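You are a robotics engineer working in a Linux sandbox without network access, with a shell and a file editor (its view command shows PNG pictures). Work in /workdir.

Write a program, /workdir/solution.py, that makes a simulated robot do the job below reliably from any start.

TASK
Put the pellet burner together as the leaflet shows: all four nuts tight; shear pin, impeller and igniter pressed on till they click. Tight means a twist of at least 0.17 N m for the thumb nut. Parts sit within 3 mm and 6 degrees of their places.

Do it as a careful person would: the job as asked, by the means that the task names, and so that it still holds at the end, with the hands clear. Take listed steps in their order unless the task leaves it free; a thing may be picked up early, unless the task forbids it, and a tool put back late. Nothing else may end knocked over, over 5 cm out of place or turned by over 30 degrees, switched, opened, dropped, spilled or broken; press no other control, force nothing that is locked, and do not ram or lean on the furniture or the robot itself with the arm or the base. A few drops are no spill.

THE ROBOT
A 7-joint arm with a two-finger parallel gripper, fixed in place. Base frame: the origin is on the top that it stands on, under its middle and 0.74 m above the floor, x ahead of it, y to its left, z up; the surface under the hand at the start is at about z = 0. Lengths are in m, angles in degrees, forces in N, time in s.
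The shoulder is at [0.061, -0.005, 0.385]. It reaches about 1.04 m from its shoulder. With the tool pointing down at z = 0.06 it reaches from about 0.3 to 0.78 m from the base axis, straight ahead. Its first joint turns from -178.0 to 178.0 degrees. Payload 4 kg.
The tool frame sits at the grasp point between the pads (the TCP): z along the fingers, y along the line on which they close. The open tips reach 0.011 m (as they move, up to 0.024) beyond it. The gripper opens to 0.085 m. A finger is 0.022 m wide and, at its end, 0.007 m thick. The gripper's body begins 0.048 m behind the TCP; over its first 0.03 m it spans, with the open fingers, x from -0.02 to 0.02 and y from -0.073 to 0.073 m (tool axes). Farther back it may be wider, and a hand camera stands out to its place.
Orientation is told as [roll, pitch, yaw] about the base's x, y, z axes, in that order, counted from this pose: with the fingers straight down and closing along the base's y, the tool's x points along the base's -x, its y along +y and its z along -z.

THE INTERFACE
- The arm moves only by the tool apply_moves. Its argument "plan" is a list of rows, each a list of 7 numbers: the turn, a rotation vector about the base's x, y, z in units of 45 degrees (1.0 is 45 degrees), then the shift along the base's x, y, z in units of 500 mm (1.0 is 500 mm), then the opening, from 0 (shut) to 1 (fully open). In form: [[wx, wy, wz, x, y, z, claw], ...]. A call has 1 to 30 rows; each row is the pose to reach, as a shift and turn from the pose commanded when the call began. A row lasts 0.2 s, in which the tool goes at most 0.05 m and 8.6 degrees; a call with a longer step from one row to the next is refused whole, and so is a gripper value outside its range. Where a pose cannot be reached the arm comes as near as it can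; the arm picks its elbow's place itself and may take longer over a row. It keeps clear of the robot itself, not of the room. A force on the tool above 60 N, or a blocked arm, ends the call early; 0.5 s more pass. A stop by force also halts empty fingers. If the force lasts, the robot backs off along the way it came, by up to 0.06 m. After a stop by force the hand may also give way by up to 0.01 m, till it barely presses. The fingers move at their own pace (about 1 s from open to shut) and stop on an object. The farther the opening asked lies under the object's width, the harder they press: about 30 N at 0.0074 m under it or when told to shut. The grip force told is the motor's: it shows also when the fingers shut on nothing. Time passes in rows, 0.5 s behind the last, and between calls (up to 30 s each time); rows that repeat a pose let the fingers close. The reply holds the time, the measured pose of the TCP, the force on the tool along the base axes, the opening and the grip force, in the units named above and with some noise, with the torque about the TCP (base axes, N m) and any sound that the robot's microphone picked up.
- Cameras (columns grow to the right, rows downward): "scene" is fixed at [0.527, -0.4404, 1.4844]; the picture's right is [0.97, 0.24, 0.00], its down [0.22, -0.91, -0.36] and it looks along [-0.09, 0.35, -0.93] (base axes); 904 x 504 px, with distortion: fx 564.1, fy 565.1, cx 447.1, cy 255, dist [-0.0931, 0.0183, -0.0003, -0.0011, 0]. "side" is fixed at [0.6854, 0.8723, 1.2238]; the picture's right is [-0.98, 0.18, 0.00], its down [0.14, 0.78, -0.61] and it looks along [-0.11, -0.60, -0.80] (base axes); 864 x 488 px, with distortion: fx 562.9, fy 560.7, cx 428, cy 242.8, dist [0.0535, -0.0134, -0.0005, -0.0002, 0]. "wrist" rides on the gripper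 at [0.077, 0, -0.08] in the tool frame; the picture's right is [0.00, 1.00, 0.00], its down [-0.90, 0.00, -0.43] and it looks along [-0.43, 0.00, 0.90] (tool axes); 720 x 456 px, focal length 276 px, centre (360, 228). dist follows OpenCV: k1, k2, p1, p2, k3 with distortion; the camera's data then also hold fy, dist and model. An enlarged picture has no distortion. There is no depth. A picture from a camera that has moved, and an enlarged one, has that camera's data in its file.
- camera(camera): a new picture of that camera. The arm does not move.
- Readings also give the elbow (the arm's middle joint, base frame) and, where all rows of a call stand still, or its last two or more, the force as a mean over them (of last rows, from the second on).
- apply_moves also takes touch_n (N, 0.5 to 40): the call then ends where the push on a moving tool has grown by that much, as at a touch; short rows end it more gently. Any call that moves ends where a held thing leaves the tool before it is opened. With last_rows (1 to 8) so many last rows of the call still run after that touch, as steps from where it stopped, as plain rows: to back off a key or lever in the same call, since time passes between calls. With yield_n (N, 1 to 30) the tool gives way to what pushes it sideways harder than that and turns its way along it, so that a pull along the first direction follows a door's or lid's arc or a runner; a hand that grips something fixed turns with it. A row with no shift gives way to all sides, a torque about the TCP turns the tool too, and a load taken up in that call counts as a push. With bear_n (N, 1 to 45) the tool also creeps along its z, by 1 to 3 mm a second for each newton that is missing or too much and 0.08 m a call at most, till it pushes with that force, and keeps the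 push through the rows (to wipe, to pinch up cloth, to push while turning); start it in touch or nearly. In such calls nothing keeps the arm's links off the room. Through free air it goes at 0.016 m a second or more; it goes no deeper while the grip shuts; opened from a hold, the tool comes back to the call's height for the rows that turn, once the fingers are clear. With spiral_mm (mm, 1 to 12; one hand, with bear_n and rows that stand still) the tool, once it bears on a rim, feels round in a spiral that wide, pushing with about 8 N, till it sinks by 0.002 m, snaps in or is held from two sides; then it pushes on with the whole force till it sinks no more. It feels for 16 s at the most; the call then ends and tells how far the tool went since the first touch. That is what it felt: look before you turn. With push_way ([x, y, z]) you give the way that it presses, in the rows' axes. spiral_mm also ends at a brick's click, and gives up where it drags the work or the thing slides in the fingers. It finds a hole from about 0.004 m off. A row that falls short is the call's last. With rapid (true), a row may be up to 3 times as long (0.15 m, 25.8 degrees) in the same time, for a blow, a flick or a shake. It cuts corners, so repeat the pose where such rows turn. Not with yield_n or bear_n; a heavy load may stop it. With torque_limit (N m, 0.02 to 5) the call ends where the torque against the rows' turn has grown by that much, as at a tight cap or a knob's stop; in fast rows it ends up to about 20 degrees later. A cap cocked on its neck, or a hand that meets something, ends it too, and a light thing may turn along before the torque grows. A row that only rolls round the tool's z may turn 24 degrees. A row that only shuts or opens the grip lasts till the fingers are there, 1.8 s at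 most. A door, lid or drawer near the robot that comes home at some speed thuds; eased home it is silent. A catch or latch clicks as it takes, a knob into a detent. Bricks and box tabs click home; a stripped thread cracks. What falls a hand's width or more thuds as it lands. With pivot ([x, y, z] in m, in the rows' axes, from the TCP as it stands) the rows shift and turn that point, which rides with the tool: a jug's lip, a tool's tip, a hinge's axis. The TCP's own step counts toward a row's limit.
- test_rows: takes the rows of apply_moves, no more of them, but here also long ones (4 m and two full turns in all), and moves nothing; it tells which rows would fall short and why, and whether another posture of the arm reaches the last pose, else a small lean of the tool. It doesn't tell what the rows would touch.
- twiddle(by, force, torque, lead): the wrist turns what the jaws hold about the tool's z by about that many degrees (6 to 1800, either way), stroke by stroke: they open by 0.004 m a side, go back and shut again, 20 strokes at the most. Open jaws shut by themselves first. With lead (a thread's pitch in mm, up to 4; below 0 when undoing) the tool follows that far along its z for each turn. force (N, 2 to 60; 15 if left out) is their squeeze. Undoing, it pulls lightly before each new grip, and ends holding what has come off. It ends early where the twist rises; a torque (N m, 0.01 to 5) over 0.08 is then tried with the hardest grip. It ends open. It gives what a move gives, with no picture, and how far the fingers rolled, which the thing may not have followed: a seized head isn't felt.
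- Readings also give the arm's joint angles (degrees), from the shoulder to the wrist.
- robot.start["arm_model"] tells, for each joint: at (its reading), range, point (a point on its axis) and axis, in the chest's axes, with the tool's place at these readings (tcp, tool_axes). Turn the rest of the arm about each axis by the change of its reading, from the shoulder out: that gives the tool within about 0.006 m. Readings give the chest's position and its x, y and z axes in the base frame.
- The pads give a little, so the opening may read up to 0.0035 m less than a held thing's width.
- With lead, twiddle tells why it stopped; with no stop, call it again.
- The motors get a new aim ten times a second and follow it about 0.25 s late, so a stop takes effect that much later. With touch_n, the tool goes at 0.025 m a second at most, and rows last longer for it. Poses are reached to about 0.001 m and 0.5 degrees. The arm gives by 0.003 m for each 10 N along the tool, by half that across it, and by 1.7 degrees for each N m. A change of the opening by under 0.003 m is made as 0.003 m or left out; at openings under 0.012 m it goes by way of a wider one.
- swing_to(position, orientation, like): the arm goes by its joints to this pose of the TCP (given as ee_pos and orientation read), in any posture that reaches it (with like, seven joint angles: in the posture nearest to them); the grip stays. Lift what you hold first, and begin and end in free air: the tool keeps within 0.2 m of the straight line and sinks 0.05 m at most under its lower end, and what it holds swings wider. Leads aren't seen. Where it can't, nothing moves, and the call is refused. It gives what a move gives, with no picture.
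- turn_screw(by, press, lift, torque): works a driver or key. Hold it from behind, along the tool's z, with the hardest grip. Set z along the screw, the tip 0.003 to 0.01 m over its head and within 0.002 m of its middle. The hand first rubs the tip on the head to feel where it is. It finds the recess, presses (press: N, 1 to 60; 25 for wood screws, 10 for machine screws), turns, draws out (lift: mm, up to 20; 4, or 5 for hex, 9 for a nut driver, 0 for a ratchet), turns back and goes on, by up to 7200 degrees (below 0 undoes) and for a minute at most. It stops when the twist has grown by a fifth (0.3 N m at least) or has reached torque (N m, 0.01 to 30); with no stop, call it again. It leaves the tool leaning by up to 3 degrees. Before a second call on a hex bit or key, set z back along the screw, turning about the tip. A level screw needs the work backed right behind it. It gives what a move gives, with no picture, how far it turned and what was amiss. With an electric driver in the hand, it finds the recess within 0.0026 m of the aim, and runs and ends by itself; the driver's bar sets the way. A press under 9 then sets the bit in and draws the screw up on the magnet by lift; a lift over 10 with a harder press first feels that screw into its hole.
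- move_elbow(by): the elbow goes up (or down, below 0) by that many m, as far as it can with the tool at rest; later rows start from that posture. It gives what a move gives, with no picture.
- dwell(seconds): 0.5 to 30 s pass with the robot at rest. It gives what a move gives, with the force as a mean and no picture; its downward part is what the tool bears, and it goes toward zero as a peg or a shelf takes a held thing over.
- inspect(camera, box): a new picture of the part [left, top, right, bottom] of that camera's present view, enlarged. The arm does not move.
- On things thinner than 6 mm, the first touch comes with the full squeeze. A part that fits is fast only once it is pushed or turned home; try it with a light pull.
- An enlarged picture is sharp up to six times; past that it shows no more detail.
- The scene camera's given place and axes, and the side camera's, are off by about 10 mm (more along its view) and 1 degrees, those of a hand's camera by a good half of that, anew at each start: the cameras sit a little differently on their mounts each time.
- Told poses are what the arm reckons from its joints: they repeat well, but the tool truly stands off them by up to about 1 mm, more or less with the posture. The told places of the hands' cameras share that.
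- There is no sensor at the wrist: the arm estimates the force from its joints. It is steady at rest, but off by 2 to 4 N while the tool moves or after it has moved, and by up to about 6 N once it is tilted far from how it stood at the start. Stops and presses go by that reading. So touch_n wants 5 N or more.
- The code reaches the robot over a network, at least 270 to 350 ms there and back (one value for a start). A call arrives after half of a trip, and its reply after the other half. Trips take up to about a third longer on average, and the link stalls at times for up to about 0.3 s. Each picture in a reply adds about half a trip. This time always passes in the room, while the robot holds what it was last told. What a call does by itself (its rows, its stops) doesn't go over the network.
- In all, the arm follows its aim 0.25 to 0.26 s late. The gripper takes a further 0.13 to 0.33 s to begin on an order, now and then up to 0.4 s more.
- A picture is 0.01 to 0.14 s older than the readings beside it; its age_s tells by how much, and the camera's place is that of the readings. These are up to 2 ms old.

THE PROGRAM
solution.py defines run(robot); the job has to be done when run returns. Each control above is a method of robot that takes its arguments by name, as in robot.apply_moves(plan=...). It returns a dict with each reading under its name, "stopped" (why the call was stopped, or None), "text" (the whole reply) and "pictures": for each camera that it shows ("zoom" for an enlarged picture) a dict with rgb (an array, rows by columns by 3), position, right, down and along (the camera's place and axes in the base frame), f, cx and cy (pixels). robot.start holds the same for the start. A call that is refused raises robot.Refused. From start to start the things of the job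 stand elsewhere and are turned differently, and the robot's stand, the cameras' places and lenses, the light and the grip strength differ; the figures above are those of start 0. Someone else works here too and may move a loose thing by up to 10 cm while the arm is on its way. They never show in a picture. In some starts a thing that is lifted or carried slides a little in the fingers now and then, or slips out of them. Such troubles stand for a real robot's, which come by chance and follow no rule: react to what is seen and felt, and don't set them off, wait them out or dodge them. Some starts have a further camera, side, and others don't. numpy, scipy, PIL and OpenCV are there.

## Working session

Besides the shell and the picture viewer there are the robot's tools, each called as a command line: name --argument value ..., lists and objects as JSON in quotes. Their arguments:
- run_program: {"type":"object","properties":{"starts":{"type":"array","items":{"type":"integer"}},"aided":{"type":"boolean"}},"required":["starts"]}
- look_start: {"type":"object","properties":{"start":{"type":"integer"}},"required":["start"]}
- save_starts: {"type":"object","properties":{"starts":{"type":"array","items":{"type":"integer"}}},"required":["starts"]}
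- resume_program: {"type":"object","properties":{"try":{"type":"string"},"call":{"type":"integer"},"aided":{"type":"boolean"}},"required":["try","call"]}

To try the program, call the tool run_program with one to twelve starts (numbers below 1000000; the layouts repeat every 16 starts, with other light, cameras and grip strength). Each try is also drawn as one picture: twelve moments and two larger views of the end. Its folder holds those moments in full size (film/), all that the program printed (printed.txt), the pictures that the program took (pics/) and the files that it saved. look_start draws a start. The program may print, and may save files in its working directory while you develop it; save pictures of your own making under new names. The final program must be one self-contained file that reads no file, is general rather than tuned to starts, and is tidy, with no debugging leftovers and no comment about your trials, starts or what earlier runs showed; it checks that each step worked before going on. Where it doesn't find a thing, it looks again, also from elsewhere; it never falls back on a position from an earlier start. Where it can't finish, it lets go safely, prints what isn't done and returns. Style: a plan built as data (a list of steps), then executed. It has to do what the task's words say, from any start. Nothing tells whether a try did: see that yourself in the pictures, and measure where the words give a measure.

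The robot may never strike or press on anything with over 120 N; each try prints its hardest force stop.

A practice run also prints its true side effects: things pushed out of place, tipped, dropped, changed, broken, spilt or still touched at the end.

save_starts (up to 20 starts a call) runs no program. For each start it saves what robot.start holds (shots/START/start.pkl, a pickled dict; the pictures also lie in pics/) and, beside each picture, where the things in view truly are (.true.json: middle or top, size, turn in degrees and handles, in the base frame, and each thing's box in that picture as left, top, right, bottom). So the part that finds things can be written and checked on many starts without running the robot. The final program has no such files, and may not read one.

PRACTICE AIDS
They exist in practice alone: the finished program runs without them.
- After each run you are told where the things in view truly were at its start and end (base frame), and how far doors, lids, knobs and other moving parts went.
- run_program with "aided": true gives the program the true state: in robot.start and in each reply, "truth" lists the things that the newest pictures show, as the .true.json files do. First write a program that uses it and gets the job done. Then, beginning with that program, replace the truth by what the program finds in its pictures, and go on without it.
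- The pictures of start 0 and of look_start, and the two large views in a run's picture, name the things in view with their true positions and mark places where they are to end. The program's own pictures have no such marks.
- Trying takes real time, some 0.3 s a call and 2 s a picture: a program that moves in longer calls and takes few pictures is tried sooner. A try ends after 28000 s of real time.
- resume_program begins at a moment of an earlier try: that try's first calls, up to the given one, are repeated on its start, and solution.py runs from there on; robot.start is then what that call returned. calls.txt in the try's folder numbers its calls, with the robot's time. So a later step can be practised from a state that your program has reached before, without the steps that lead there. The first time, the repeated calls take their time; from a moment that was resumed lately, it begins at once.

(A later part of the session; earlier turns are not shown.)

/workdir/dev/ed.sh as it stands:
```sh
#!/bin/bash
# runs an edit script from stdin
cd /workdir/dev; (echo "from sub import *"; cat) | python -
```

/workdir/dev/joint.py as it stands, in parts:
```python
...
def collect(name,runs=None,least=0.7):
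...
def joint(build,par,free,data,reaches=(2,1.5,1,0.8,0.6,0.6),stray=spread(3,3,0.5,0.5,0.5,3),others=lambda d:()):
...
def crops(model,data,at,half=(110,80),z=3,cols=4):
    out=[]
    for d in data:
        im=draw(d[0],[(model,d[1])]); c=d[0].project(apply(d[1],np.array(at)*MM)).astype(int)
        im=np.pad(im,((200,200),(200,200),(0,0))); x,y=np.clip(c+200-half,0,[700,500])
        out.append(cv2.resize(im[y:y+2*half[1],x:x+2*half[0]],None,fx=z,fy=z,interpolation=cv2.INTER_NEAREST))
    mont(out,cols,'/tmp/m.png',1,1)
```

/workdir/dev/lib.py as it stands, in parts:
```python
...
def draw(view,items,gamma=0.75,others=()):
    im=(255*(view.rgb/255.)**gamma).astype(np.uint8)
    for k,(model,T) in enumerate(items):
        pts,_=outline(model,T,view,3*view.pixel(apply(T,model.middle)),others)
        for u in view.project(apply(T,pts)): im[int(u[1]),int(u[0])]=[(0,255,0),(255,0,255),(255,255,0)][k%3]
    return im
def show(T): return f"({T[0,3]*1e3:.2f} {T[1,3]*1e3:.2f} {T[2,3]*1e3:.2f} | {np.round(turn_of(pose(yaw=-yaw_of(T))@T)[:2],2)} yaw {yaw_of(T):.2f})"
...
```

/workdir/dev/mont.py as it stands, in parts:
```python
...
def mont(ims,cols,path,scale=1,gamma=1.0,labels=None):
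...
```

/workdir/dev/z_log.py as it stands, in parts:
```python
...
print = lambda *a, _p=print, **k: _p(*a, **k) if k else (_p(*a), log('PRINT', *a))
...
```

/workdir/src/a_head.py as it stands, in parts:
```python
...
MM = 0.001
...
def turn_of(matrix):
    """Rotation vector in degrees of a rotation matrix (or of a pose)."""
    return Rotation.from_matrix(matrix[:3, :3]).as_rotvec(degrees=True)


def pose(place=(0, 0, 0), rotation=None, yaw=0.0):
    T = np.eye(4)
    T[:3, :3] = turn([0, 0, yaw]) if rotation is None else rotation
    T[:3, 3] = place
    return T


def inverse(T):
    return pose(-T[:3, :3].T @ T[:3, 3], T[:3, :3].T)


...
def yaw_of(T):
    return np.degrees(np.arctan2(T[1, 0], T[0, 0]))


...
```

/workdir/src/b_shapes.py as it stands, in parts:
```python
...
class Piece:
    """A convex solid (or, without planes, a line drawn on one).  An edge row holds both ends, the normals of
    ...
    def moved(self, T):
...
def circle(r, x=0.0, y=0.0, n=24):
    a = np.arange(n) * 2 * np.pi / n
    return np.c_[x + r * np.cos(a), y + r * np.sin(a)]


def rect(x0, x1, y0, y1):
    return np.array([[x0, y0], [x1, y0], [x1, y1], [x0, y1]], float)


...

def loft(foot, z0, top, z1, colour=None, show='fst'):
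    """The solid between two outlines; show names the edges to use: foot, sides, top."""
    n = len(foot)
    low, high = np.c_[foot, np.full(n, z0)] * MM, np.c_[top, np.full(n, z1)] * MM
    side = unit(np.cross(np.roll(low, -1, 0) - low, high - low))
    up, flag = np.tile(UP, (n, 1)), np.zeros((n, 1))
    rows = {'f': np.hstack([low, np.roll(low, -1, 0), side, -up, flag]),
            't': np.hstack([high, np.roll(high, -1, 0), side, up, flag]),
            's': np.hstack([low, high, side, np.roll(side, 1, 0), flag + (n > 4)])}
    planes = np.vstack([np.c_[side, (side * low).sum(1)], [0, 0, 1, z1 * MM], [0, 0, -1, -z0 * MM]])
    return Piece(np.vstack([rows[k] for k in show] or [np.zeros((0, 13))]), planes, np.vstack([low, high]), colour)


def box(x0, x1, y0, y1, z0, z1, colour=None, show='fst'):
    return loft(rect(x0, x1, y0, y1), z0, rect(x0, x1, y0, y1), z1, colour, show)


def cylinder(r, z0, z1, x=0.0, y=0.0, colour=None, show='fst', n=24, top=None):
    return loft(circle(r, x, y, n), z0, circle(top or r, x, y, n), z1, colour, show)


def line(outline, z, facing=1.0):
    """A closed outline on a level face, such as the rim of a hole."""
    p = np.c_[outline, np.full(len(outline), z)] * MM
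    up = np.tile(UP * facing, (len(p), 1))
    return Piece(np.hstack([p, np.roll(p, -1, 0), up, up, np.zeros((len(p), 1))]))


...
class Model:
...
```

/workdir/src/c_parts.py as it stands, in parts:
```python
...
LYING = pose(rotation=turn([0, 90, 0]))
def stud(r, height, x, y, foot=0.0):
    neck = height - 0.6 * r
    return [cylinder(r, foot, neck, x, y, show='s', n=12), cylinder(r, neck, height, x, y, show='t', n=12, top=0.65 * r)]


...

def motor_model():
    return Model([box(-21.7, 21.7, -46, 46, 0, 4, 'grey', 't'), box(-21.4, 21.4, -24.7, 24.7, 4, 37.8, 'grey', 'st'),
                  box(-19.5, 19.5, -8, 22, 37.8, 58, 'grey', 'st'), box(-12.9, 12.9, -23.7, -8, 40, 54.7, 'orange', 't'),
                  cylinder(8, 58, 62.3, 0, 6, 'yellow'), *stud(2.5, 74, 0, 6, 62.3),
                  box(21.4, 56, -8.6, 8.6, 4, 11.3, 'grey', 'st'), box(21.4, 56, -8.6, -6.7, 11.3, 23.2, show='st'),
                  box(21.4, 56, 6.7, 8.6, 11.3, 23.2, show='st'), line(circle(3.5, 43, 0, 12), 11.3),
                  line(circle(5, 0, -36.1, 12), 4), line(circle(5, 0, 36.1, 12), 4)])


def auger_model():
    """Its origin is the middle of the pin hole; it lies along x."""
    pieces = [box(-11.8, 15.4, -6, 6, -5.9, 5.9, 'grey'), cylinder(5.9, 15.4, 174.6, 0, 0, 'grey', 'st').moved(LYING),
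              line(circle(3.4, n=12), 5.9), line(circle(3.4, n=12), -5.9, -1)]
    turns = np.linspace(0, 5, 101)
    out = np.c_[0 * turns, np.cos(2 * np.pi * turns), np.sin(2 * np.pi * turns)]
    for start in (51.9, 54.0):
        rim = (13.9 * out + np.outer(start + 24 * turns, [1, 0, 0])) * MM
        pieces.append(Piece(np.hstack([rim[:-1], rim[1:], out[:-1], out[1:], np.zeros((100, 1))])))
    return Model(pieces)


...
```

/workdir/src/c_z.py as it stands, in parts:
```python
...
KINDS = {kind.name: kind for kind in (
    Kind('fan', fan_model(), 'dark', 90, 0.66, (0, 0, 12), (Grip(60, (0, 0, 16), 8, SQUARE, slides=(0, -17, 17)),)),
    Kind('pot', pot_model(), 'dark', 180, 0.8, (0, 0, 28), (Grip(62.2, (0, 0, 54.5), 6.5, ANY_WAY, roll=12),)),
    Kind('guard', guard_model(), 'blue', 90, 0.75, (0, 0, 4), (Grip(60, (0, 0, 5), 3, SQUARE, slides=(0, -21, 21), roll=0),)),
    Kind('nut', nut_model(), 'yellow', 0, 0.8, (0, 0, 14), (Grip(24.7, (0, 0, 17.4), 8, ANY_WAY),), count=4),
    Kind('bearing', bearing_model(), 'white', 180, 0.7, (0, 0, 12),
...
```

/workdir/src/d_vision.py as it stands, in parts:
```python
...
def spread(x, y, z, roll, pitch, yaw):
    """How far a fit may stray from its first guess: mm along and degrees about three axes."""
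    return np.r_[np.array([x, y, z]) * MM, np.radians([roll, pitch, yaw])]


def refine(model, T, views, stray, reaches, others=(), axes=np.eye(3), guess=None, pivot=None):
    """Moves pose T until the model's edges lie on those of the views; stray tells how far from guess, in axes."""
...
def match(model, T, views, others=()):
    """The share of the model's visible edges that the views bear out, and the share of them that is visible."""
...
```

View /tmp/m.png

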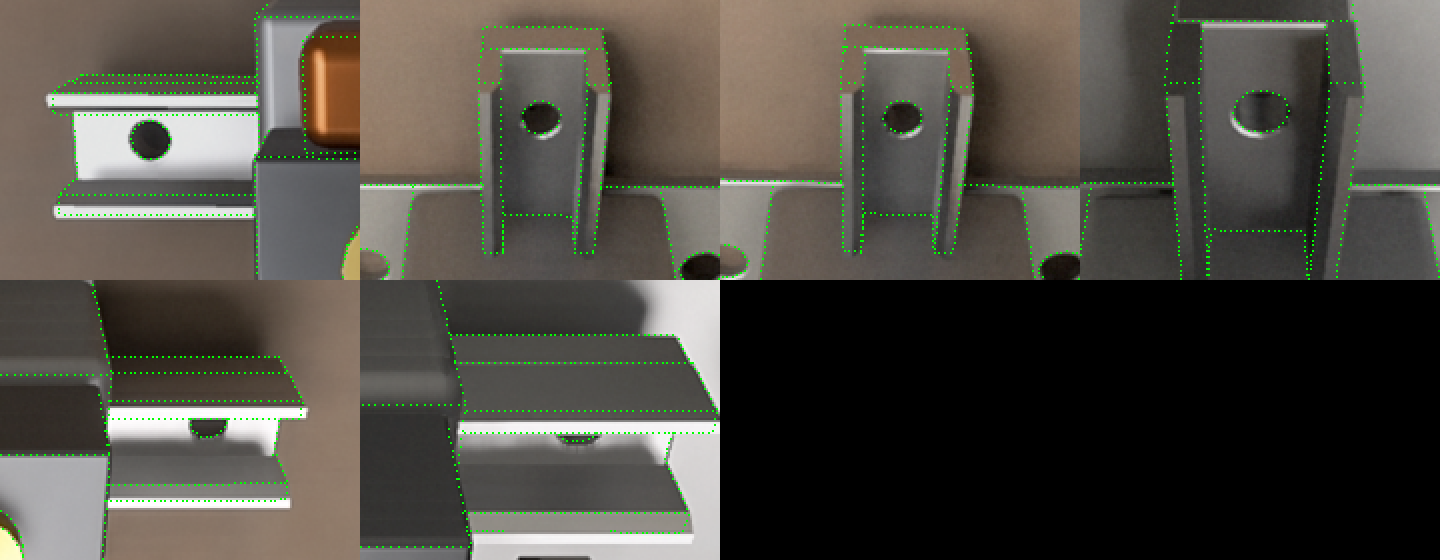

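```bash
cd /workdir; dev/ed.sh <<'E'
sub('src/b_shapes.py','''def loft(foot, z0, top, z1, colour=None, show='fst'):
    """The solid between two outlines; show names the edges to use: foot, sides, top."""''','''def loft(foot, z0, top, z1, colour=None, show='fst'):
    """The solid between two outlines; show names the edges to use: foot, sides, top, or the top as an outline only."""''')
sub('src/b_shapes.py','''            't': np.hstack([high, np.roll(high, -1, 0), side, up, flag]),
''','''            't': np.hstack([high, np.roll(high, -1, 0), side, up, flag]),
            'o': np.hstack([high, np.roll(high, -1, 0), side, up, flag + 1]),
''')
sub('src/b_shapes.py','''def cylinder(''','''def rounded_box(x0, x1, y0, y1, z0, z1, r, colour=None):
    """A box whose edges are rounded, so that only its outline shows."""
    def outline_at(inset):
        a, b = inset + 0.6 * r, inset
        return np.array([[x0 + a, y0 + b], [x1 - a, y0 + b], [x1 - b, y0 + a], [x1 - b, y1 - a],
                         [x1 - a, y1 - b], [x0 + a, y1 - b], [x0 + b, y1 - a], [x0 + b, y0 + a]])
    return loft(outline_at(0.3 * r), z0, outline_at(0.3 * r), z1 - 0.3 * r, colour, 'so')


def cylinder(''')
E
cat > /tmp/a.py <<'E'
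import sys; sys.path.insert(0,'/workdir/dev')
from joint import *
D=collect('motor'); print(len(D))
def b(p):
    walls=[]
    for s in (-1,1):
        walls+=[box(p['gx'],p['ce'],*sorted((s*p['ci'],s*p['co'])),p['cf'],p['cz'],show='s'),loft(rect(p['gx'],p['ce'],*sorted((s*p['ci'],s*p['co']))),p['cz'],rect(p['gx'],p['ce'],*sorted((s*p['ci2'],s*p['co']))),p['ct'],show='st')]
    return Model([box(-p['px'],p['px'],-p['py'],p['py'],0,p['pz'],'grey','t'), box(-p['gx'],p['gx'],-p['gy'],p['gy'],p['pz'],p['gz'],'grey','so'),
      box(-p['mx'],p['mx'],p['my0'],p['my1'],p['gz'],p['mz'],'grey','st'), box(-p['ox'],p['ox'],p['oy'],p['my0'],40,p['oz'],'orange','o'),
      cylinder(p['yr'],p['mz'],p['yz'],0,p['sy'],'yellow'), *stud(2.5,p['sz'],0,p['sy'],p['yz']),
      box(p['gx'],p['ce'],-p['co'],p['co'],p['c0'],p['cf'],'grey','fs'), *walls, line(circle(p['hr'],p['hx'],0,12),p['cf']),
      line(circle(p['r'],0,-p['d'],12),p['pz']), line(circle(p['r'],0,p['d'],12),p['pz'])])
par=dict(px=21.9,py=46,pz=4,gx=21.4,gy=24.7,gz=39,mx=19.7,my0=-8,my1=22,mz=58,ox=13.3,oy=-23.6,oz=55,yr=8,yz=62,sy=6,sz=74,ce=56,co=10,ci=6.6,ci2=8.3,cz=19.5,c0=6,cf=12,ct=24,hr=3.4,hx=43.1,r=5,d=36.1)
par=joint(b,par,list(par),D,reaches=(2,1.5,1.5,1,0.8,0.6,0.6))
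for d in D:
    if 'sits' in d[2]: print(d[2],show(inverse(d[3])@d[1]))
sel=[d for d in D if d[2] in('012_start2:153:sits','013_start4:298:sits','013_start0:285:sits') or d[2].startswith('011_start10')][:4]
mont([draw(d[0],[(b(par),d[1])]) for d in sel],2,'/tmp/m.png',1,1)
E
python /tmp/a.py
```

```text
18
px=21.88 py=46.07 pz=3.74 gx=21.49 gy=24.27 gz=38.18 mx=19.70 my0=-8.02 my1=21.81 mz=57.95 ox=13.55 oy=-23.57 oz=55.14 yr=8.10 yz=61.98 sy=6.03 sz=74.10 ce=56.03 co=10.00 ci=6.66 ci2=8.12 cz=21.79 c0=6.00 cf=12.42 ct=24.68 hr=3.34 hx=43.09 r=4.98 d=36.17 match 0.813
012_start0:114:sits (-145.11 -15.99 0.18 | [-0.13  0.73] yaw -0.07)
012_start1:126:sits (-145.95 -16.80 0.08 | [-0.06  0.65] yaw 0.01)
012_start2:153:sits (-143.88 -17.10 0.76 | [0.1 0.2] yaw -0.00)
012_start4:118:sits (-144.96 -16.98 0.44 | [ 0.81 -0.04] yaw -0.28)
013_start0:285:sits (-145.06 -17.09 0.20 | [-0.13  0.71] yaw 0.37)
013_start4:298:sits (-145.51 -16.80 0.03 | [ 0.94 -0.07] yaw -0.20)
```

View /tmp/m.png

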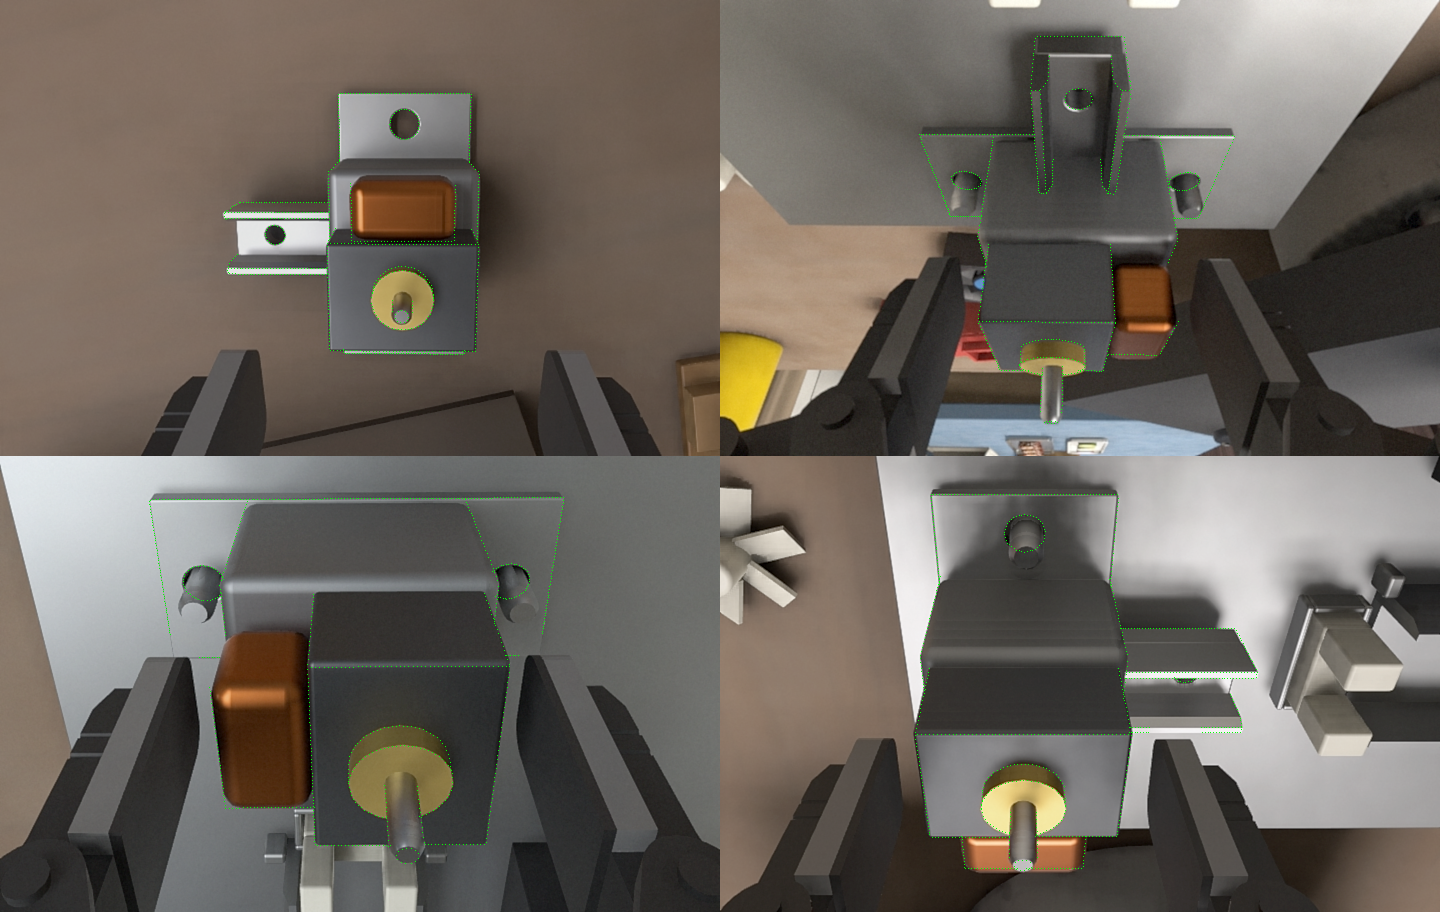

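```bash
cd /workdir; python - <<'E'
s=open('/tmp/a.py').read()
s=s.replace("par=joint(b,par,list(par),D,reaches=(2,1.5,1.5,1,0.8,0.6,0.6))","""for d in D:
    d[1]=pose([*d[1][:2,3],0.06 if 'sits' in d[2] else 0],yaw=yaw_of(d[1]))
par=joint(b,par,list(par),D,reaches=(2,1.5,1.5,1,0.8,0.6,0.6),stray=spread(3,3,0.5,0.03,0.03,3))
for d in D:
    T=refine(b(par),d[1],[d[0]],spread(3,3,3,3,3,3),(1,0.8,0.6,0.6)); R=d[0].tool[:3,:3]
    print(d[2],'z %.2f'%(d[1][2,3]*1e3),'free: r',turn_of(T@inverse(d[1]))@R,'d',(T-d[1])[:3,3]@R*1e3,'dist %.0f'%(np.linalg.norm(d[0].eye-T[:3,3])*1e3),'f %.0f'%d[0].f,d[0].centre)
""")
s=s.split('sel=')[0]
exec(s)
E
```

```text
18
px=21.83 py=46.11 pz=3.92 gx=21.43 gy=24.30 gz=38.41 mx=19.75 my0=-7.95 my1=21.75 mz=58.33 ox=13.49 oy=-23.42 oz=55.69 yr=8.01 yz=62.59 sy=6.08 sz=74.68 ce=55.96 co=9.97 ci=6.66 ci2=8.11 cz=21.94 c0=5.82 cf=12.58 ct=24.74 hr=3.29 hx=43.14 r=4.99 d=36.21 match 0.800
010_start1:225:refit z -0.24 free: r [0.241 0.196 0.029] d [ 0.065 -0.084 -0.16 ] dist 194 f 580 [356.4 212.6]
011_start0:145:refit z 0.04 free: r [-0.051  0.055 -0.013] d [0.002 0.031 0.068] dist 208 f 669 [352.7 203.9]
011_start1:147:refit z -0.13 free: r [ 0.165  0.149 -0.   ] d [ 0.073 -0.062 -0.132] dist 193 f 575 [358.6 211.7]
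011_start10:267:refit z -0.01 free: r [ 0.251 -0.022  0.147] d [-0.033 -0.246  0.037] dist 221 f 625 [403.  243.3]
011_start4:164:refit z 0.11 free: r [0.033 0.375 0.049] d [ 0.122 -0.034 -0.035] dist 214 f 564 [328.9 262.4]
012_start0:98:refit z -0.09 free: r [0.022 0.023 0.003] d [-0.017 -0.013  0.063] dist 208 f 667 [355.3 204.1]
012_start0:114:sits z 60.02 free: r [ 0.09  -0.02   0.052] d [ 0.005 -0.08  -0.021] dist 156 f 642 [353.5  66.5]
012_start1:108:refit z -0.15 free: r [ 0.127  0.133 -0.003] d [ 0.058 -0.047 -0.076] dist 196 f 579 [355.  210.2]
012_start1:126:sits z 59.65 free: r [-0.038 -0.095 -0.012] d [-0.054  0.03   0.023] dist 144 f 539 [354.7  86.2]
012_start2:116:refit z -0.16 free: r [ 0.092 -0.353 -0.019] d [-0.124 -0.043  0.032] dist 192 f 436 [349.5 264.7]
012_start2:133:refit z -0.21 free: r [ 0.088 -0.452 -0.031] d [-0.17  -0.035  0.063] dist 191 f 436 [348.2 262.8]
012_start2:153:sits z 60.25 free: r [ 0.105 -0.346  0.025] d [-0.125 -0.077 -0.088] dist 144 f 427 [345.5 179.1]
012_start4:102:refit z 0.03 free: r [0.085 0.408 0.11 ] d [ 0.067 -0.07   0.262] dist 214 f 565 [331.  265.1]
012_start4:118:sits z 60.76 free: r [-0.023  0.181  0.009] d [ 0.128  0.006 -0.068] dist 167 f 590 [312.7 183.3]
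013_start0:270:refit z -0.03 free: r [-0.     0.066 -0.002] d [-0.007  0.003  0.092] dist 208 f 669 [353.7 204.3]
013_start0:285:sits z 60.01 free: r [ 0.091 -0.064  0.05 ] d [-0.003 -0.083 -0.066] dist 155 f 637 [349.1  59.3]
013_start4:282:refit z -0.02 free: r [-0.017  0.325  0.001] d [0.075 0.011 0.062] dist 215 f 566 [329.8 261.4]
013_start4:298:sits z 60.50 free: r [-0.017  0.229  0.045] d [ 0.146  0.002 -0.03 ] dist 166 f 588 [313.4 183.8]
012_start0:114:sits (-145.00 -15.94 0.02 | [-0.01 -0.  ] yaw -0.03)
012_start1:126:sits (-145.68 -16.78 -0.35 | [ 0. -0.] yaw 0.05)
012_start2:153:sits (-144.05 -17.23 0.25 | [0. 0.] yaw 0.11)
012_start4:118:sits (-145.01 -17.21 0.76 | [ 0.01 -0.  ] yaw -0.12)
013_start0:285:sits (-144.95 -17.03 0.01 | [-0. -0.] yaw 0.43)
013_start4:298:sits (-145.59 -17.01 0.50 | [ 0. -0.] yaw -0.01)
```

```bash
cd /workdir; dev/ed.sh <<'E'
cut('src/b_shapes.py','def rounded_box(','def cylinder(','')
cut('src/c_parts.py','def motor_model():','def auger_model():','''def motor_model():
    coupling = [box(21.4, 56, -10, 10, 5.8, 12.5, 'grey', 'fs'), line(circle(3.3, 43.1, 0, 12), 12.5)]
    for side in (-1, 1):
        wall, lip = (rect(21.4, 56, *sorted((side * inner, side * 10))) for inner in (6.7, 8.1))
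        coupling += [loft(wall, 12.5, wall, 21.9, show='s'), loft(wall, 21.9, lip, 24.7, show='st')]
    return Model([box(-21.8, 21.8, -46.1, 46.1, 0, 3.9, 'grey', 't'), box(-21.4, 21.4, -24.3, 24.3, 3.9, 38.4, 'grey', 'so'),
                  box(-19.75, 19.75, -8, 21.8, 38.4, 58.3, 'grey', 'st'), box(-13.5, 13.5, -23.4, -8, 40, 55.7, 'orange', 'o'),
                  cylinder(8, 58.3, 62.5, 0, 6, 'yellow'), *stud(2.5, 74.6, 0, 6, 62.5), *coupling,
                  line(circle(5, 0, -36.2, 12), 3.9), line(circle(5, 0, 36.2, 12), 3.9)])


''')
E
sed -n '/^def loft/,/^def line/p' src/b_shapes.py | tail -22; cat > /tmp/a.py <<'E'
import sys; sys.path.insert(0,'/workdir/dev')
from joint import *
D=collect('auger',least=1.0); print(len(D))
D=D[::2] if len(D)>24 else D
def b(p):
    pieces=[box(p['x0'],p['x1'],-p['w'],p['w'],-p['h'],p['h'],'grey'), cylinder(p['r'],p['x1'],p['L'],0,0,'grey','st').moved(LYING),line(circle(p['hr'],n=12),p['h']),line(circle(p['hr'],n=12),-p['h'],-1)]
    turns=np.linspace(0,5,101); out=np.c_[0*turns,np.cos(2*np.pi*turns),np.sin(2*np.pi*turns)]
    for start in (p['s0'],p['s1']):
        rim=(p['R']*out+np.outer(start+p['pitch']*turns,[1,0,0]))*MM
        pieces.append(Piece(np.hstack([rim[:-1],rim[1:],out[:-1],out[1:],np.zeros((100,1))])))
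    return Model(pieces)
par=dict(x0=-11.8,x1=15.4,w=6,h=5.9,r=5.9,L=174.6,hr=3.4,s0=51.9,s1=54,R=13.9,pitch=24)
print('old',np.mean([match(KINDS['auger'].model,d[1],[d[0]])[0] for d in D]))
par=joint(b,par,list(par),D,reaches=(1.5,1,0.8,0.6,0.6),stray=spread(3,3,1,5,1,3))
for d in D:
    if 'sits' in d[2]: print(d[2],show(inverse(d[3])@d[1]))
crops(b(par),D[:8],(10,0,0),(90,70),2)
E
python /tmp/a.py
```

```text
    """The solid between two outlines; show names the edges to use: foot, sides, top, or the top as an outline only."""
    n = len(foot)
    low, high = np.c_[foot, np.full(n, z0)] * MM, np.c_[top, np.full(n, z1)] * MM
    side = unit(np.cross(np.roll(low, -1, 0) - low, high - low))
    up, flag = np.tile(UP, (n, 1)), np.zeros((n, 1))
    rows = {'f': np.hstack([low, np.roll(low, -1, 0), side, -up, flag]),
            't': np.hstack([high, np.roll(high, -1, 0), side, up, flag]),
            'o': np.hstack([high, np.roll(high, -1, 0), side, up, flag + 1]),
            's': np.hstack([low, high, side, np.roll(side, 1, 0), flag + (n > 4)])}
    planes = np.vstack([np.c_[side, (side * low).sum(1)], [0, 0, 1, z1 * MM], [0, 0, -1, -z0 * MM]])
    return Piece(np.vstack([rows[k] for k in show] or [np.zeros((0, 13))]), planes, np.vstack([low, high]), colour)


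def box(x0, x1, y0, y1, z0, z1, colour=None, show='fst'):
    return loft(rect(x0, x1, y0, y1), z0, rect(x0, x1, y0, y1), z1, colour, show)


def cylinder(r, z0, z1, x=0.0, y=0.0, colour=None, show='fst', n=24, top=None):
    return loft(circle(r, x, y, n), z0, circle(top or r, x, y, n), z1, colour, show)


def line(outline, z, facing=1.0):
34
old 0.657142667000807
x0=-11.84 x1=15.90 w=5.99 h=5.88 r=5.92 L=174.40 hr=3.22 s0=51.87 s1=54.13 R=13.84 pitch=23.99 match 0.684
012_start2:175:sits (-102.23 -16.95 19.10 | [-0.66 -0.01] yaw 0.67)
```

View /tmp/m.png

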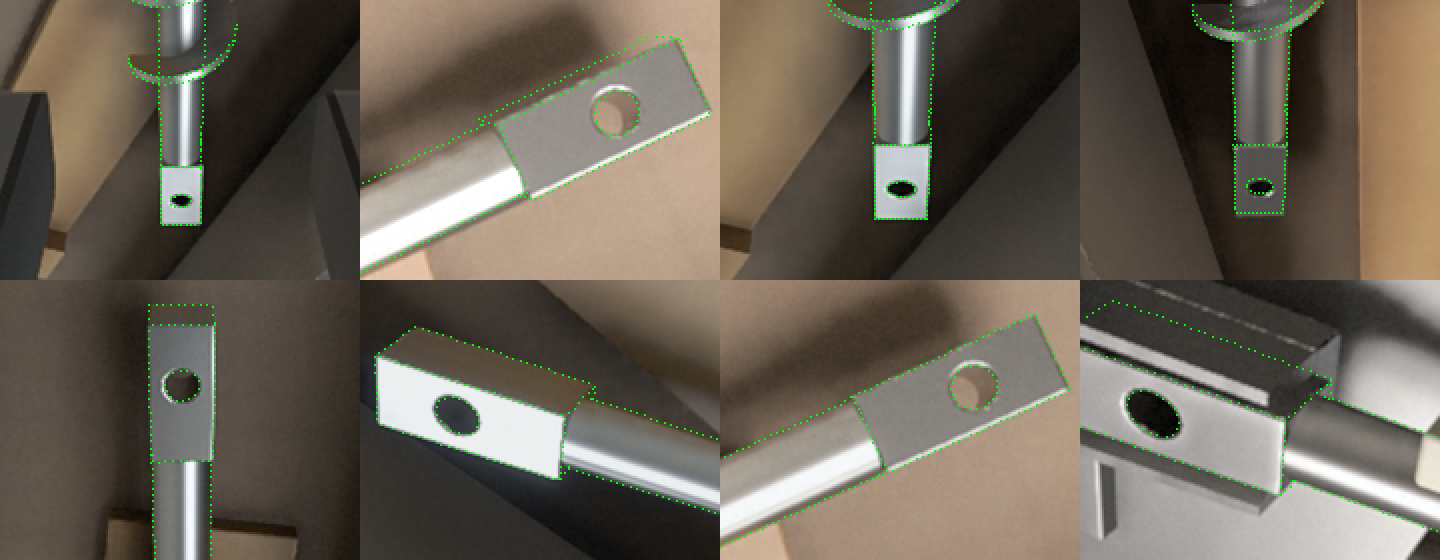

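```bash
cd /workdir; awk '/== nut/{f=1} f' runs/013_start8/log.txt | cut -c1-330 | sed -n '12,48p'
```

```text
[122 243s] gauge d[ 0.18 -0.33 -0.02] r[-0.23  0.01 -0.4 ] m [0.87 0.71] vs-truth [0.57 0.34 0.59] yaw 0 tilt 0 
[123 245s]    . apply_moves 2  p [ 427.6 -433.2  169.7] F [ 1.  1. -2.] w 23.2 g 34 q [-49  52   2  71  -2  63   0]  
[124 249s]    . swing_to   p [284.9 -85.8 170.1] F [ 0.  1. -1.] w 23.2 g 34 q [-22  22   0 138   0  25   0]  
[125 251s]    . apply_moves 1 {'touch_n': 9.0} p [283.2 -86.3 149.2] F [0. 0. 1.] w 23.2 g 33 q [-22  26   0 139   0  20   1]  
[126 251s] gauge d[ 0.01  0.02 -0.01] r[-0.15  0.02 -0.44] m [0.87 0.71] vs-truth [ 0.32 -0.21  0.97] yaw -0 tilt 0 
[127 251s] sight_seat d[ 0.53 -0.05 -0.35] r[0.   0.   0.07] m [0.78 0.29] 
[128 253s]    . apply_moves 1  p [284.6 -86.5 143.7] F [ 1.  0. -0.] w 23.2 g 34 q [-23  28  -1 139   0  18   1]  
[129 254s]    . apply_moves 1  p [284.6 -86.4 143.5] F [ 1.  0. -0.] w 23.2 g 34 q [-23  28  -1 139   0  18   1]  
[130 256s]    . apply_moves 7 {'touch_n': 6.0} p [284.6 -85.9 133.5] F [1. 0. 1.] w 23.2 g 34 q [-22  30  -1 140   0  16   1] STOP stopped in row 5: touch
[130 256s] lower to -2.5 () -> 5.7 off [-0.07  0.33] 
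[131 258s]    . apply_moves 1  p [284.6 -85.9 133.5] F [1. 0. 1.] w 34.4 g 0 q [-22  30  -1 140   0  16   1]  mean force: [0.9, 0.21, 1.06]
[132 259s]    . apply_moves 3  p [287.2 -87.  164.1] F [ 1.  0. -0.] w 34.4 g 0 q [-22  24  -1 138   0  23   1]  
[133 260s]    . apply_moves 1  p [284.1 -85.4 162.2] F [ 0.  1. -1.] w 34.4 g 0 q [-21  22   0 142   0  16   0]  
[134 261s]    . apply_moves 1  p [283.8 -84.9 155.1] F [1. 1. 1.] w 34.4 g 0 q [-21  24   0 143   0  14   0]  
[135 263s]    . apply_moves 5 {'touch_n': 6.0} p [283.7 -85.3 132.6] F [0. 1. 1.] w 34.4 g 0 q [-21  29   0 144   0   8   0]  
[136 314s]    . twiddle  {'by': 1800, 'force': 15, 'torque': 0.3, 'lead': 1.0} p [283.5 -85.4 132.2] F [-1.  1.  1.] w 24.8 g 34 q [   8   33   40  145  -68   22 -176] STOP fingers rolled: 226.0 | strokes: 7 | stopped: the arm has no room for the strokes
[137 316s]    . apply_moves 1  p [283.8 -85.9 152.4] F [-0.  0. -0.] w 34.8 g 0 q [  24   37   64  145  -65   37 -175]  
[137 316s] PRINT nut: the nut does not come tight
[137 316s] choose == nut hold (1.0 -1.1 34.5 | [-0. -5.] 130.0) w 25 cost 0.4 open 39 cpu 2
[138 319s]    . apply_moves 1  p [283.7 -85.  188.9] F [0. 1. 1.] w 34.8 g 0 q [  36   44   89  142  -57   55 -175]  
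[139 329s]    . swing_to   p [289.6 -87.2 193.1] F [-1.  1. -1.] w 34.8 g 0 q [-20  19   2 135  -1  31   2]  
[140 330s]    . apply_moves 1  p [289.4 -87.3 193. ] F [-0.  0.  0.] w 34.8 g 0 q [-20  18   2 136  -2  31   3]  
[141 332s]    . apply_moves 1  p [289.5 -87.3 193.1] F [-0.  0.  0.] w 38.8 g 0 q [-20  18   2 136  -2  31   3]  mean force: [-0.12, 0.12, 0.48]
[142 332s] refit nut 1.11 (284.2 -85.8 98.3 | [ 0.  -0.2] 20.9) d[ 0.37 -0.23 -0.39] r[-0.03  0.08 -9.14] vs-truth [0.19 0.19 0.78] yaw -0 tilt 0 
[143 334s]    . apply_moves 2  p [288.6 -88.5 177.6] F [1. 0. 0.] w 38.8 g 0 q [-19  21   4 137  -4  27  -3]  
[144 336s]    . apply_moves 9 {'touch_n': 6.0} p [285.3 -86.2 133.1] F [0. 1. 1.] w 38.8 g 0 q [-21  30   2 140  -6  16  -1]  
[145 338s]    . apply_moves 1  p [285.2 -86.3 133.3] F [-0. -0.  1.] w 24.4 g 34 q [-21  30   1 140  -6  16  -1]  mean force: [-0.08, 0.56, 0.83]
[146 340s]    . apply_moves 11 {'touch_n': 16.0} p [284.7 -86.1 135.2] F [-0.  1. -0.] w 23.2 g 34 q [-21  29   2 140  -6  16  -1] STOP stopped in row 3: touch
[146 340s] PRINT nut: the nut did not come up
[147 341s]    . apply_moves 11 {'touch_n': 16.0} p [284.7 -86.1 135.3] F [-0.  1. -1.] w 23.2 g 34 q [-21  29   2 140  -6  16  -1] STOP stopped in row 3: touch
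[148 342s]    . apply_moves 1  p [284.8 -86.1 135.3] F [ 0.  1. -0.] w 34.4 g 0 q [-21  29   2 140  -6  16  -1]  mean force: [-0.06, 1.36, -0.3]
[149 344s]    . apply_moves 3  p [288.  -88.2 175.9] F [0. 1. 0.] w 34.4 g 0 q [-20  21   3 137  -4  26  -2]  
[150 346s]    . swing_to   p [306.6 -94.  256.6] F [ 1.  0. -0.] w 34.4 g 0 q [-19   0   2 141  -1  26   2]  
[151 347s]    . apply_moves 1  p [307.  -94.2 256.4] F [-0.  2. -1.] w 34.4 g 0 q [-19   1   2 141   1  27  -1]  
[155 347s] refit rest 1.22 (411.0 -88.5 -4.0 | [-1.   1.3] -89.7) d[ 1.27 -1.05 -1.15] r[0.51 1.24 0.31]  
[155 347s] refit auger 1.51 (360.3 -136.7 12.6 | [-1.7 -2. ] 88.0) d[ 0.22  1.69 -2.72] r[ 0.25 -1.86 -0.13] vs-truth [ 1.12 -0.36  1.38] yaw -0 tilt 2 
[155 347s] refit funnel 1.01 (371.9 -286.3 0.1 | [-0.2  0.3] 92.8) d[-1.89 -1.13  0.17] r[0.02 0.01 0.3 ] vs-truth [-1.16 -1.24  0.12] yaw -0 tilt 0 
```

```bash
cd /workdir; grep -E 'twiddle' runs/013_start{0,4,6,9}/log.txt | cut -c6-420 | sed 's/log.txt//; s/{.*}//' | head -24
```

```text
013_start0/:[145 326s]    . twiddle   p [493.9  20.7 130.9] F [-0.  1.  0.] w 37.1 g 0 q [  36   50   52  111  -55   48 -160]  mean force: [-0.38, 1.63, 0.57] | fingers rolled: 930.0 | strokes: 6
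013_start0/:[146 386s]    . twiddle   p [493.3  22.2 129.9] F [-1. -1.  1.] w 36.5 g 0 q [  37   50   53  111  -55   48 -160]  mean force: [-0.85, -0.66, 0.81] | fingers rolled: 720.0 | strokes: 5
013_start0/:[147 447s]    . twiddle   p [493.3  22.  129.9] F [0. 1. 0.] w 35.2 g 0 q [  28   44   38  111  -43   39 -106] STOP mean force: [0.28, 1.46, -0.02] | fingers rolled: 516.0 | strokes: 6 | stopped: the twist at the wrist rose to the torque asked for
013_start0/:[176 553s]    . twiddle   p [493.6 -47.9 130.8] F [0. 2. 2.] w 35.2 g 0 q [  27   50   53  110  -55   50 -159]  mean force: [0.24, 2.21, 2.29] | fingers rolled: 930.0 | strokes: 6
013_start0/:[177 625s]    . twiddle   p [493.5 -47.5 129.2] F [0. 0. 2.] w 35.2 g 0 q [  27   50   53  110  -55   49 -160]  mean force: [0.02, 0.08, 2.37] | fingers rolled: 900.0 | strokes: 6
013_start0/:[178 666s]    . twiddle   p [493.4 -47.1 128.2] F [ 1. -1.  2.] w 35.2 g 0 q [  22   46   42  110  -47   42 -119] STOP mean force: [1.32, -1.25, 2.27] | fingers rolled: 335.0 | strokes: 4 | stopped: the twist at the wrist rose to the torque asked for
013_start0/:[205 773s]    . twiddle   p [389.1 -93.9  99.7] F [ 1. -1.  2.] w 35.2 g 0 q [  19   50   52  128  -68   40 -163]  mean force: [0.94, -1.07, 1.78] | fingers rolled: 950.0 | strokes: 6
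013_start0/:[206 846s]    . twiddle   p [389.2 -94.6  98. ] F [ 0. -0.  2.] w 35.2 g 0 q [  19   50   52  128  -69   40 -162]  mean force: [0.09, -0.33, 2.33] | fingers rolled: 900.0 | strokes: 6
013_start0/:[207 886s]    . twiddle   p [388.4 -94.6  97.7] F [-0.  3.  3.] w 35.2 g 0 q [  11   44   39  127  -61   30 -105] STOP mean force: [-0.05, 2.68, 2.86] | fingers rolled: 335.0 | strokes: 4 | stopped: the twist at the wrist rose to the torque asked for
013_start0/:[236 1009s]    . twiddle   p [301.8  -8.5 100.5] F [-1. -1.  2.] w 37.1 g 0 q [   3   36    8  145  -99    5 -139]  mean force: [-1.43, -0.51, 1.63] | fingers rolled: 960.0 | strokes: 6
013_start0/:[237 1071s]    . twiddle   p [301.4  -8.7 100. ] F [ 0. -2.  1.] w 35.5 g 0 q [  -5   36   -2  145 -174    1 -176]  mean force: [0.03, -0.99, 1.28] | fingers rolled: 289.0 | strokes: 8
013_start0/:[238 1130s]    . twiddle   p [302.2  -9.6 100.1] F [1. 0. 3.] w 34.9 g 0 q [  -5   36   -2  145 -176    2 -175]  mean force: [1.16, 1.68, 3.11] | fingers rolled: 298.0 | strokes: 7
013_start0/:[239 1197s]    . twiddle   p [301.1  -6.8  99. ] F [-1. -0.  0.] w 38.1 g 0 q [  -4   37   -1  145 -176    1 -167]  mean force: [0.05, -0.59, 0.57] | fingers rolled: 403.0 | strokes: 7
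013_start0/:[240 1259s]    . twiddle   p [301.6  -8.4  98.5] F [-2.  0.  0.] w 37.1 g 0 q [  -2   37    2  145 -133    2 -133] STOP mean force: [-1.3, 0.07, 0.05] | fingers rolled: 246.0 | strokes: 7 | stopped: the twist at the wrist rose to the torque asked for
013_start4/:[145 353s]    . twiddle   p [333.2 -35.5 130.8] F [0. 0. 1.] w 37.6 g 0 q [  31   40   55  140  -69   35 -156]  mean force: [-0.03, 0.2, 0.56] | fingers rolled: 950.0 | strokes: 6
013_start4/:[146 414s]    . twiddle   p [332.7 -35.2 130. ] F [-1. -1. -0.] w 37.6 g 0 q [  30   40   53  140  -69   33 -156]  mean force: [-0.98, -0.52, -0.54] | fingers rolled: 720.0 | strokes: 5
013_start4/:[147 468s]    . twiddle   p [333.6 -35.7 129.2] F [-1.  1.  0.] w 35.6 g 0 q [  24   36   43  140  -65   26 -110] STOP mean force: [-1.14, 0.84, 0.22] | fingers rolled: 516.0 | strokes: 5 | stopped: the twist at the wrist rose to the torque asked for
013_start4/:[177 583s]    . twiddle   p [382.6 -84.6 130.3] F [1. 1. 0.] w 37.6 g 0 q [  26   47   59  129  -63   44 -166]  mean force: [0.64, 0.72, 0.29] | fingers rolled: 950.0 | strokes: 6
013_start4/:[178 644s]    . twiddle   p [382.2 -84.8 129. ] F [1. 1. 2.] w 37.6 g 0 q [  25   47   59  129  -64   44 -164]  mean force: [0.74, 0.74, 1.43] | fingers rolled: 720.0 | strokes: 5
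013_start4/:[179 698s]    . twiddle   p [382.3 -84.9 127.7] F [-1.  1.  0.] w 35.6 g 0 q [  18   41   47  129  -59   35 -118] STOP mean force: [-0.8, 0.75, 0.64] | fingers rolled: 516.0 | strokes: 5 | stopped: the twist at the wrist rose to the torque asked for
013_start4/:[211 818s]    . twiddle   p [ 341.6 -192.3  100.1] F [-1. -1. -1.] w 35.6 g 0 q [   2   50   54  128  -71   41 -160]  mean force: [-0.94, -1.07, -0.92] | fingers rolled: 950.0 | strokes: 6
013_start4/:[212 890s]    . twiddle   p [ 341.9 -193.    96.8] F [1. 0. 0.] w 35.2 g 0 q [   2   51   53  128  -70   41 -162]  mean force: [1.01, 0.41, -0.06] | fingers rolled: 900.0 | strokes: 6
013_start4/:[213 929s]    . twiddle   p [ 341.7 -192.    95.1] F [-1.  1. -0.] w 35.2 g 0 q [  -4   46   43  128  -65   33 -108] STOP mean force: [-1.13, 1.35, -0.06] | fingers rolled: 335.0 | strokes: 4 | stopped: the twist at the wrist rose to the torque asked for
013_start4/:[243 1045s]    . twiddle   p [ 217.4 -190.3  100.1] F [-0.  0.  0.] w 35.6 g 0 q [ -51   36    0  144 -107    0 -152]  mean force: [-0.05, -0.43, 0.62] | fingers rolled: 980.0 | strokes: 6
```

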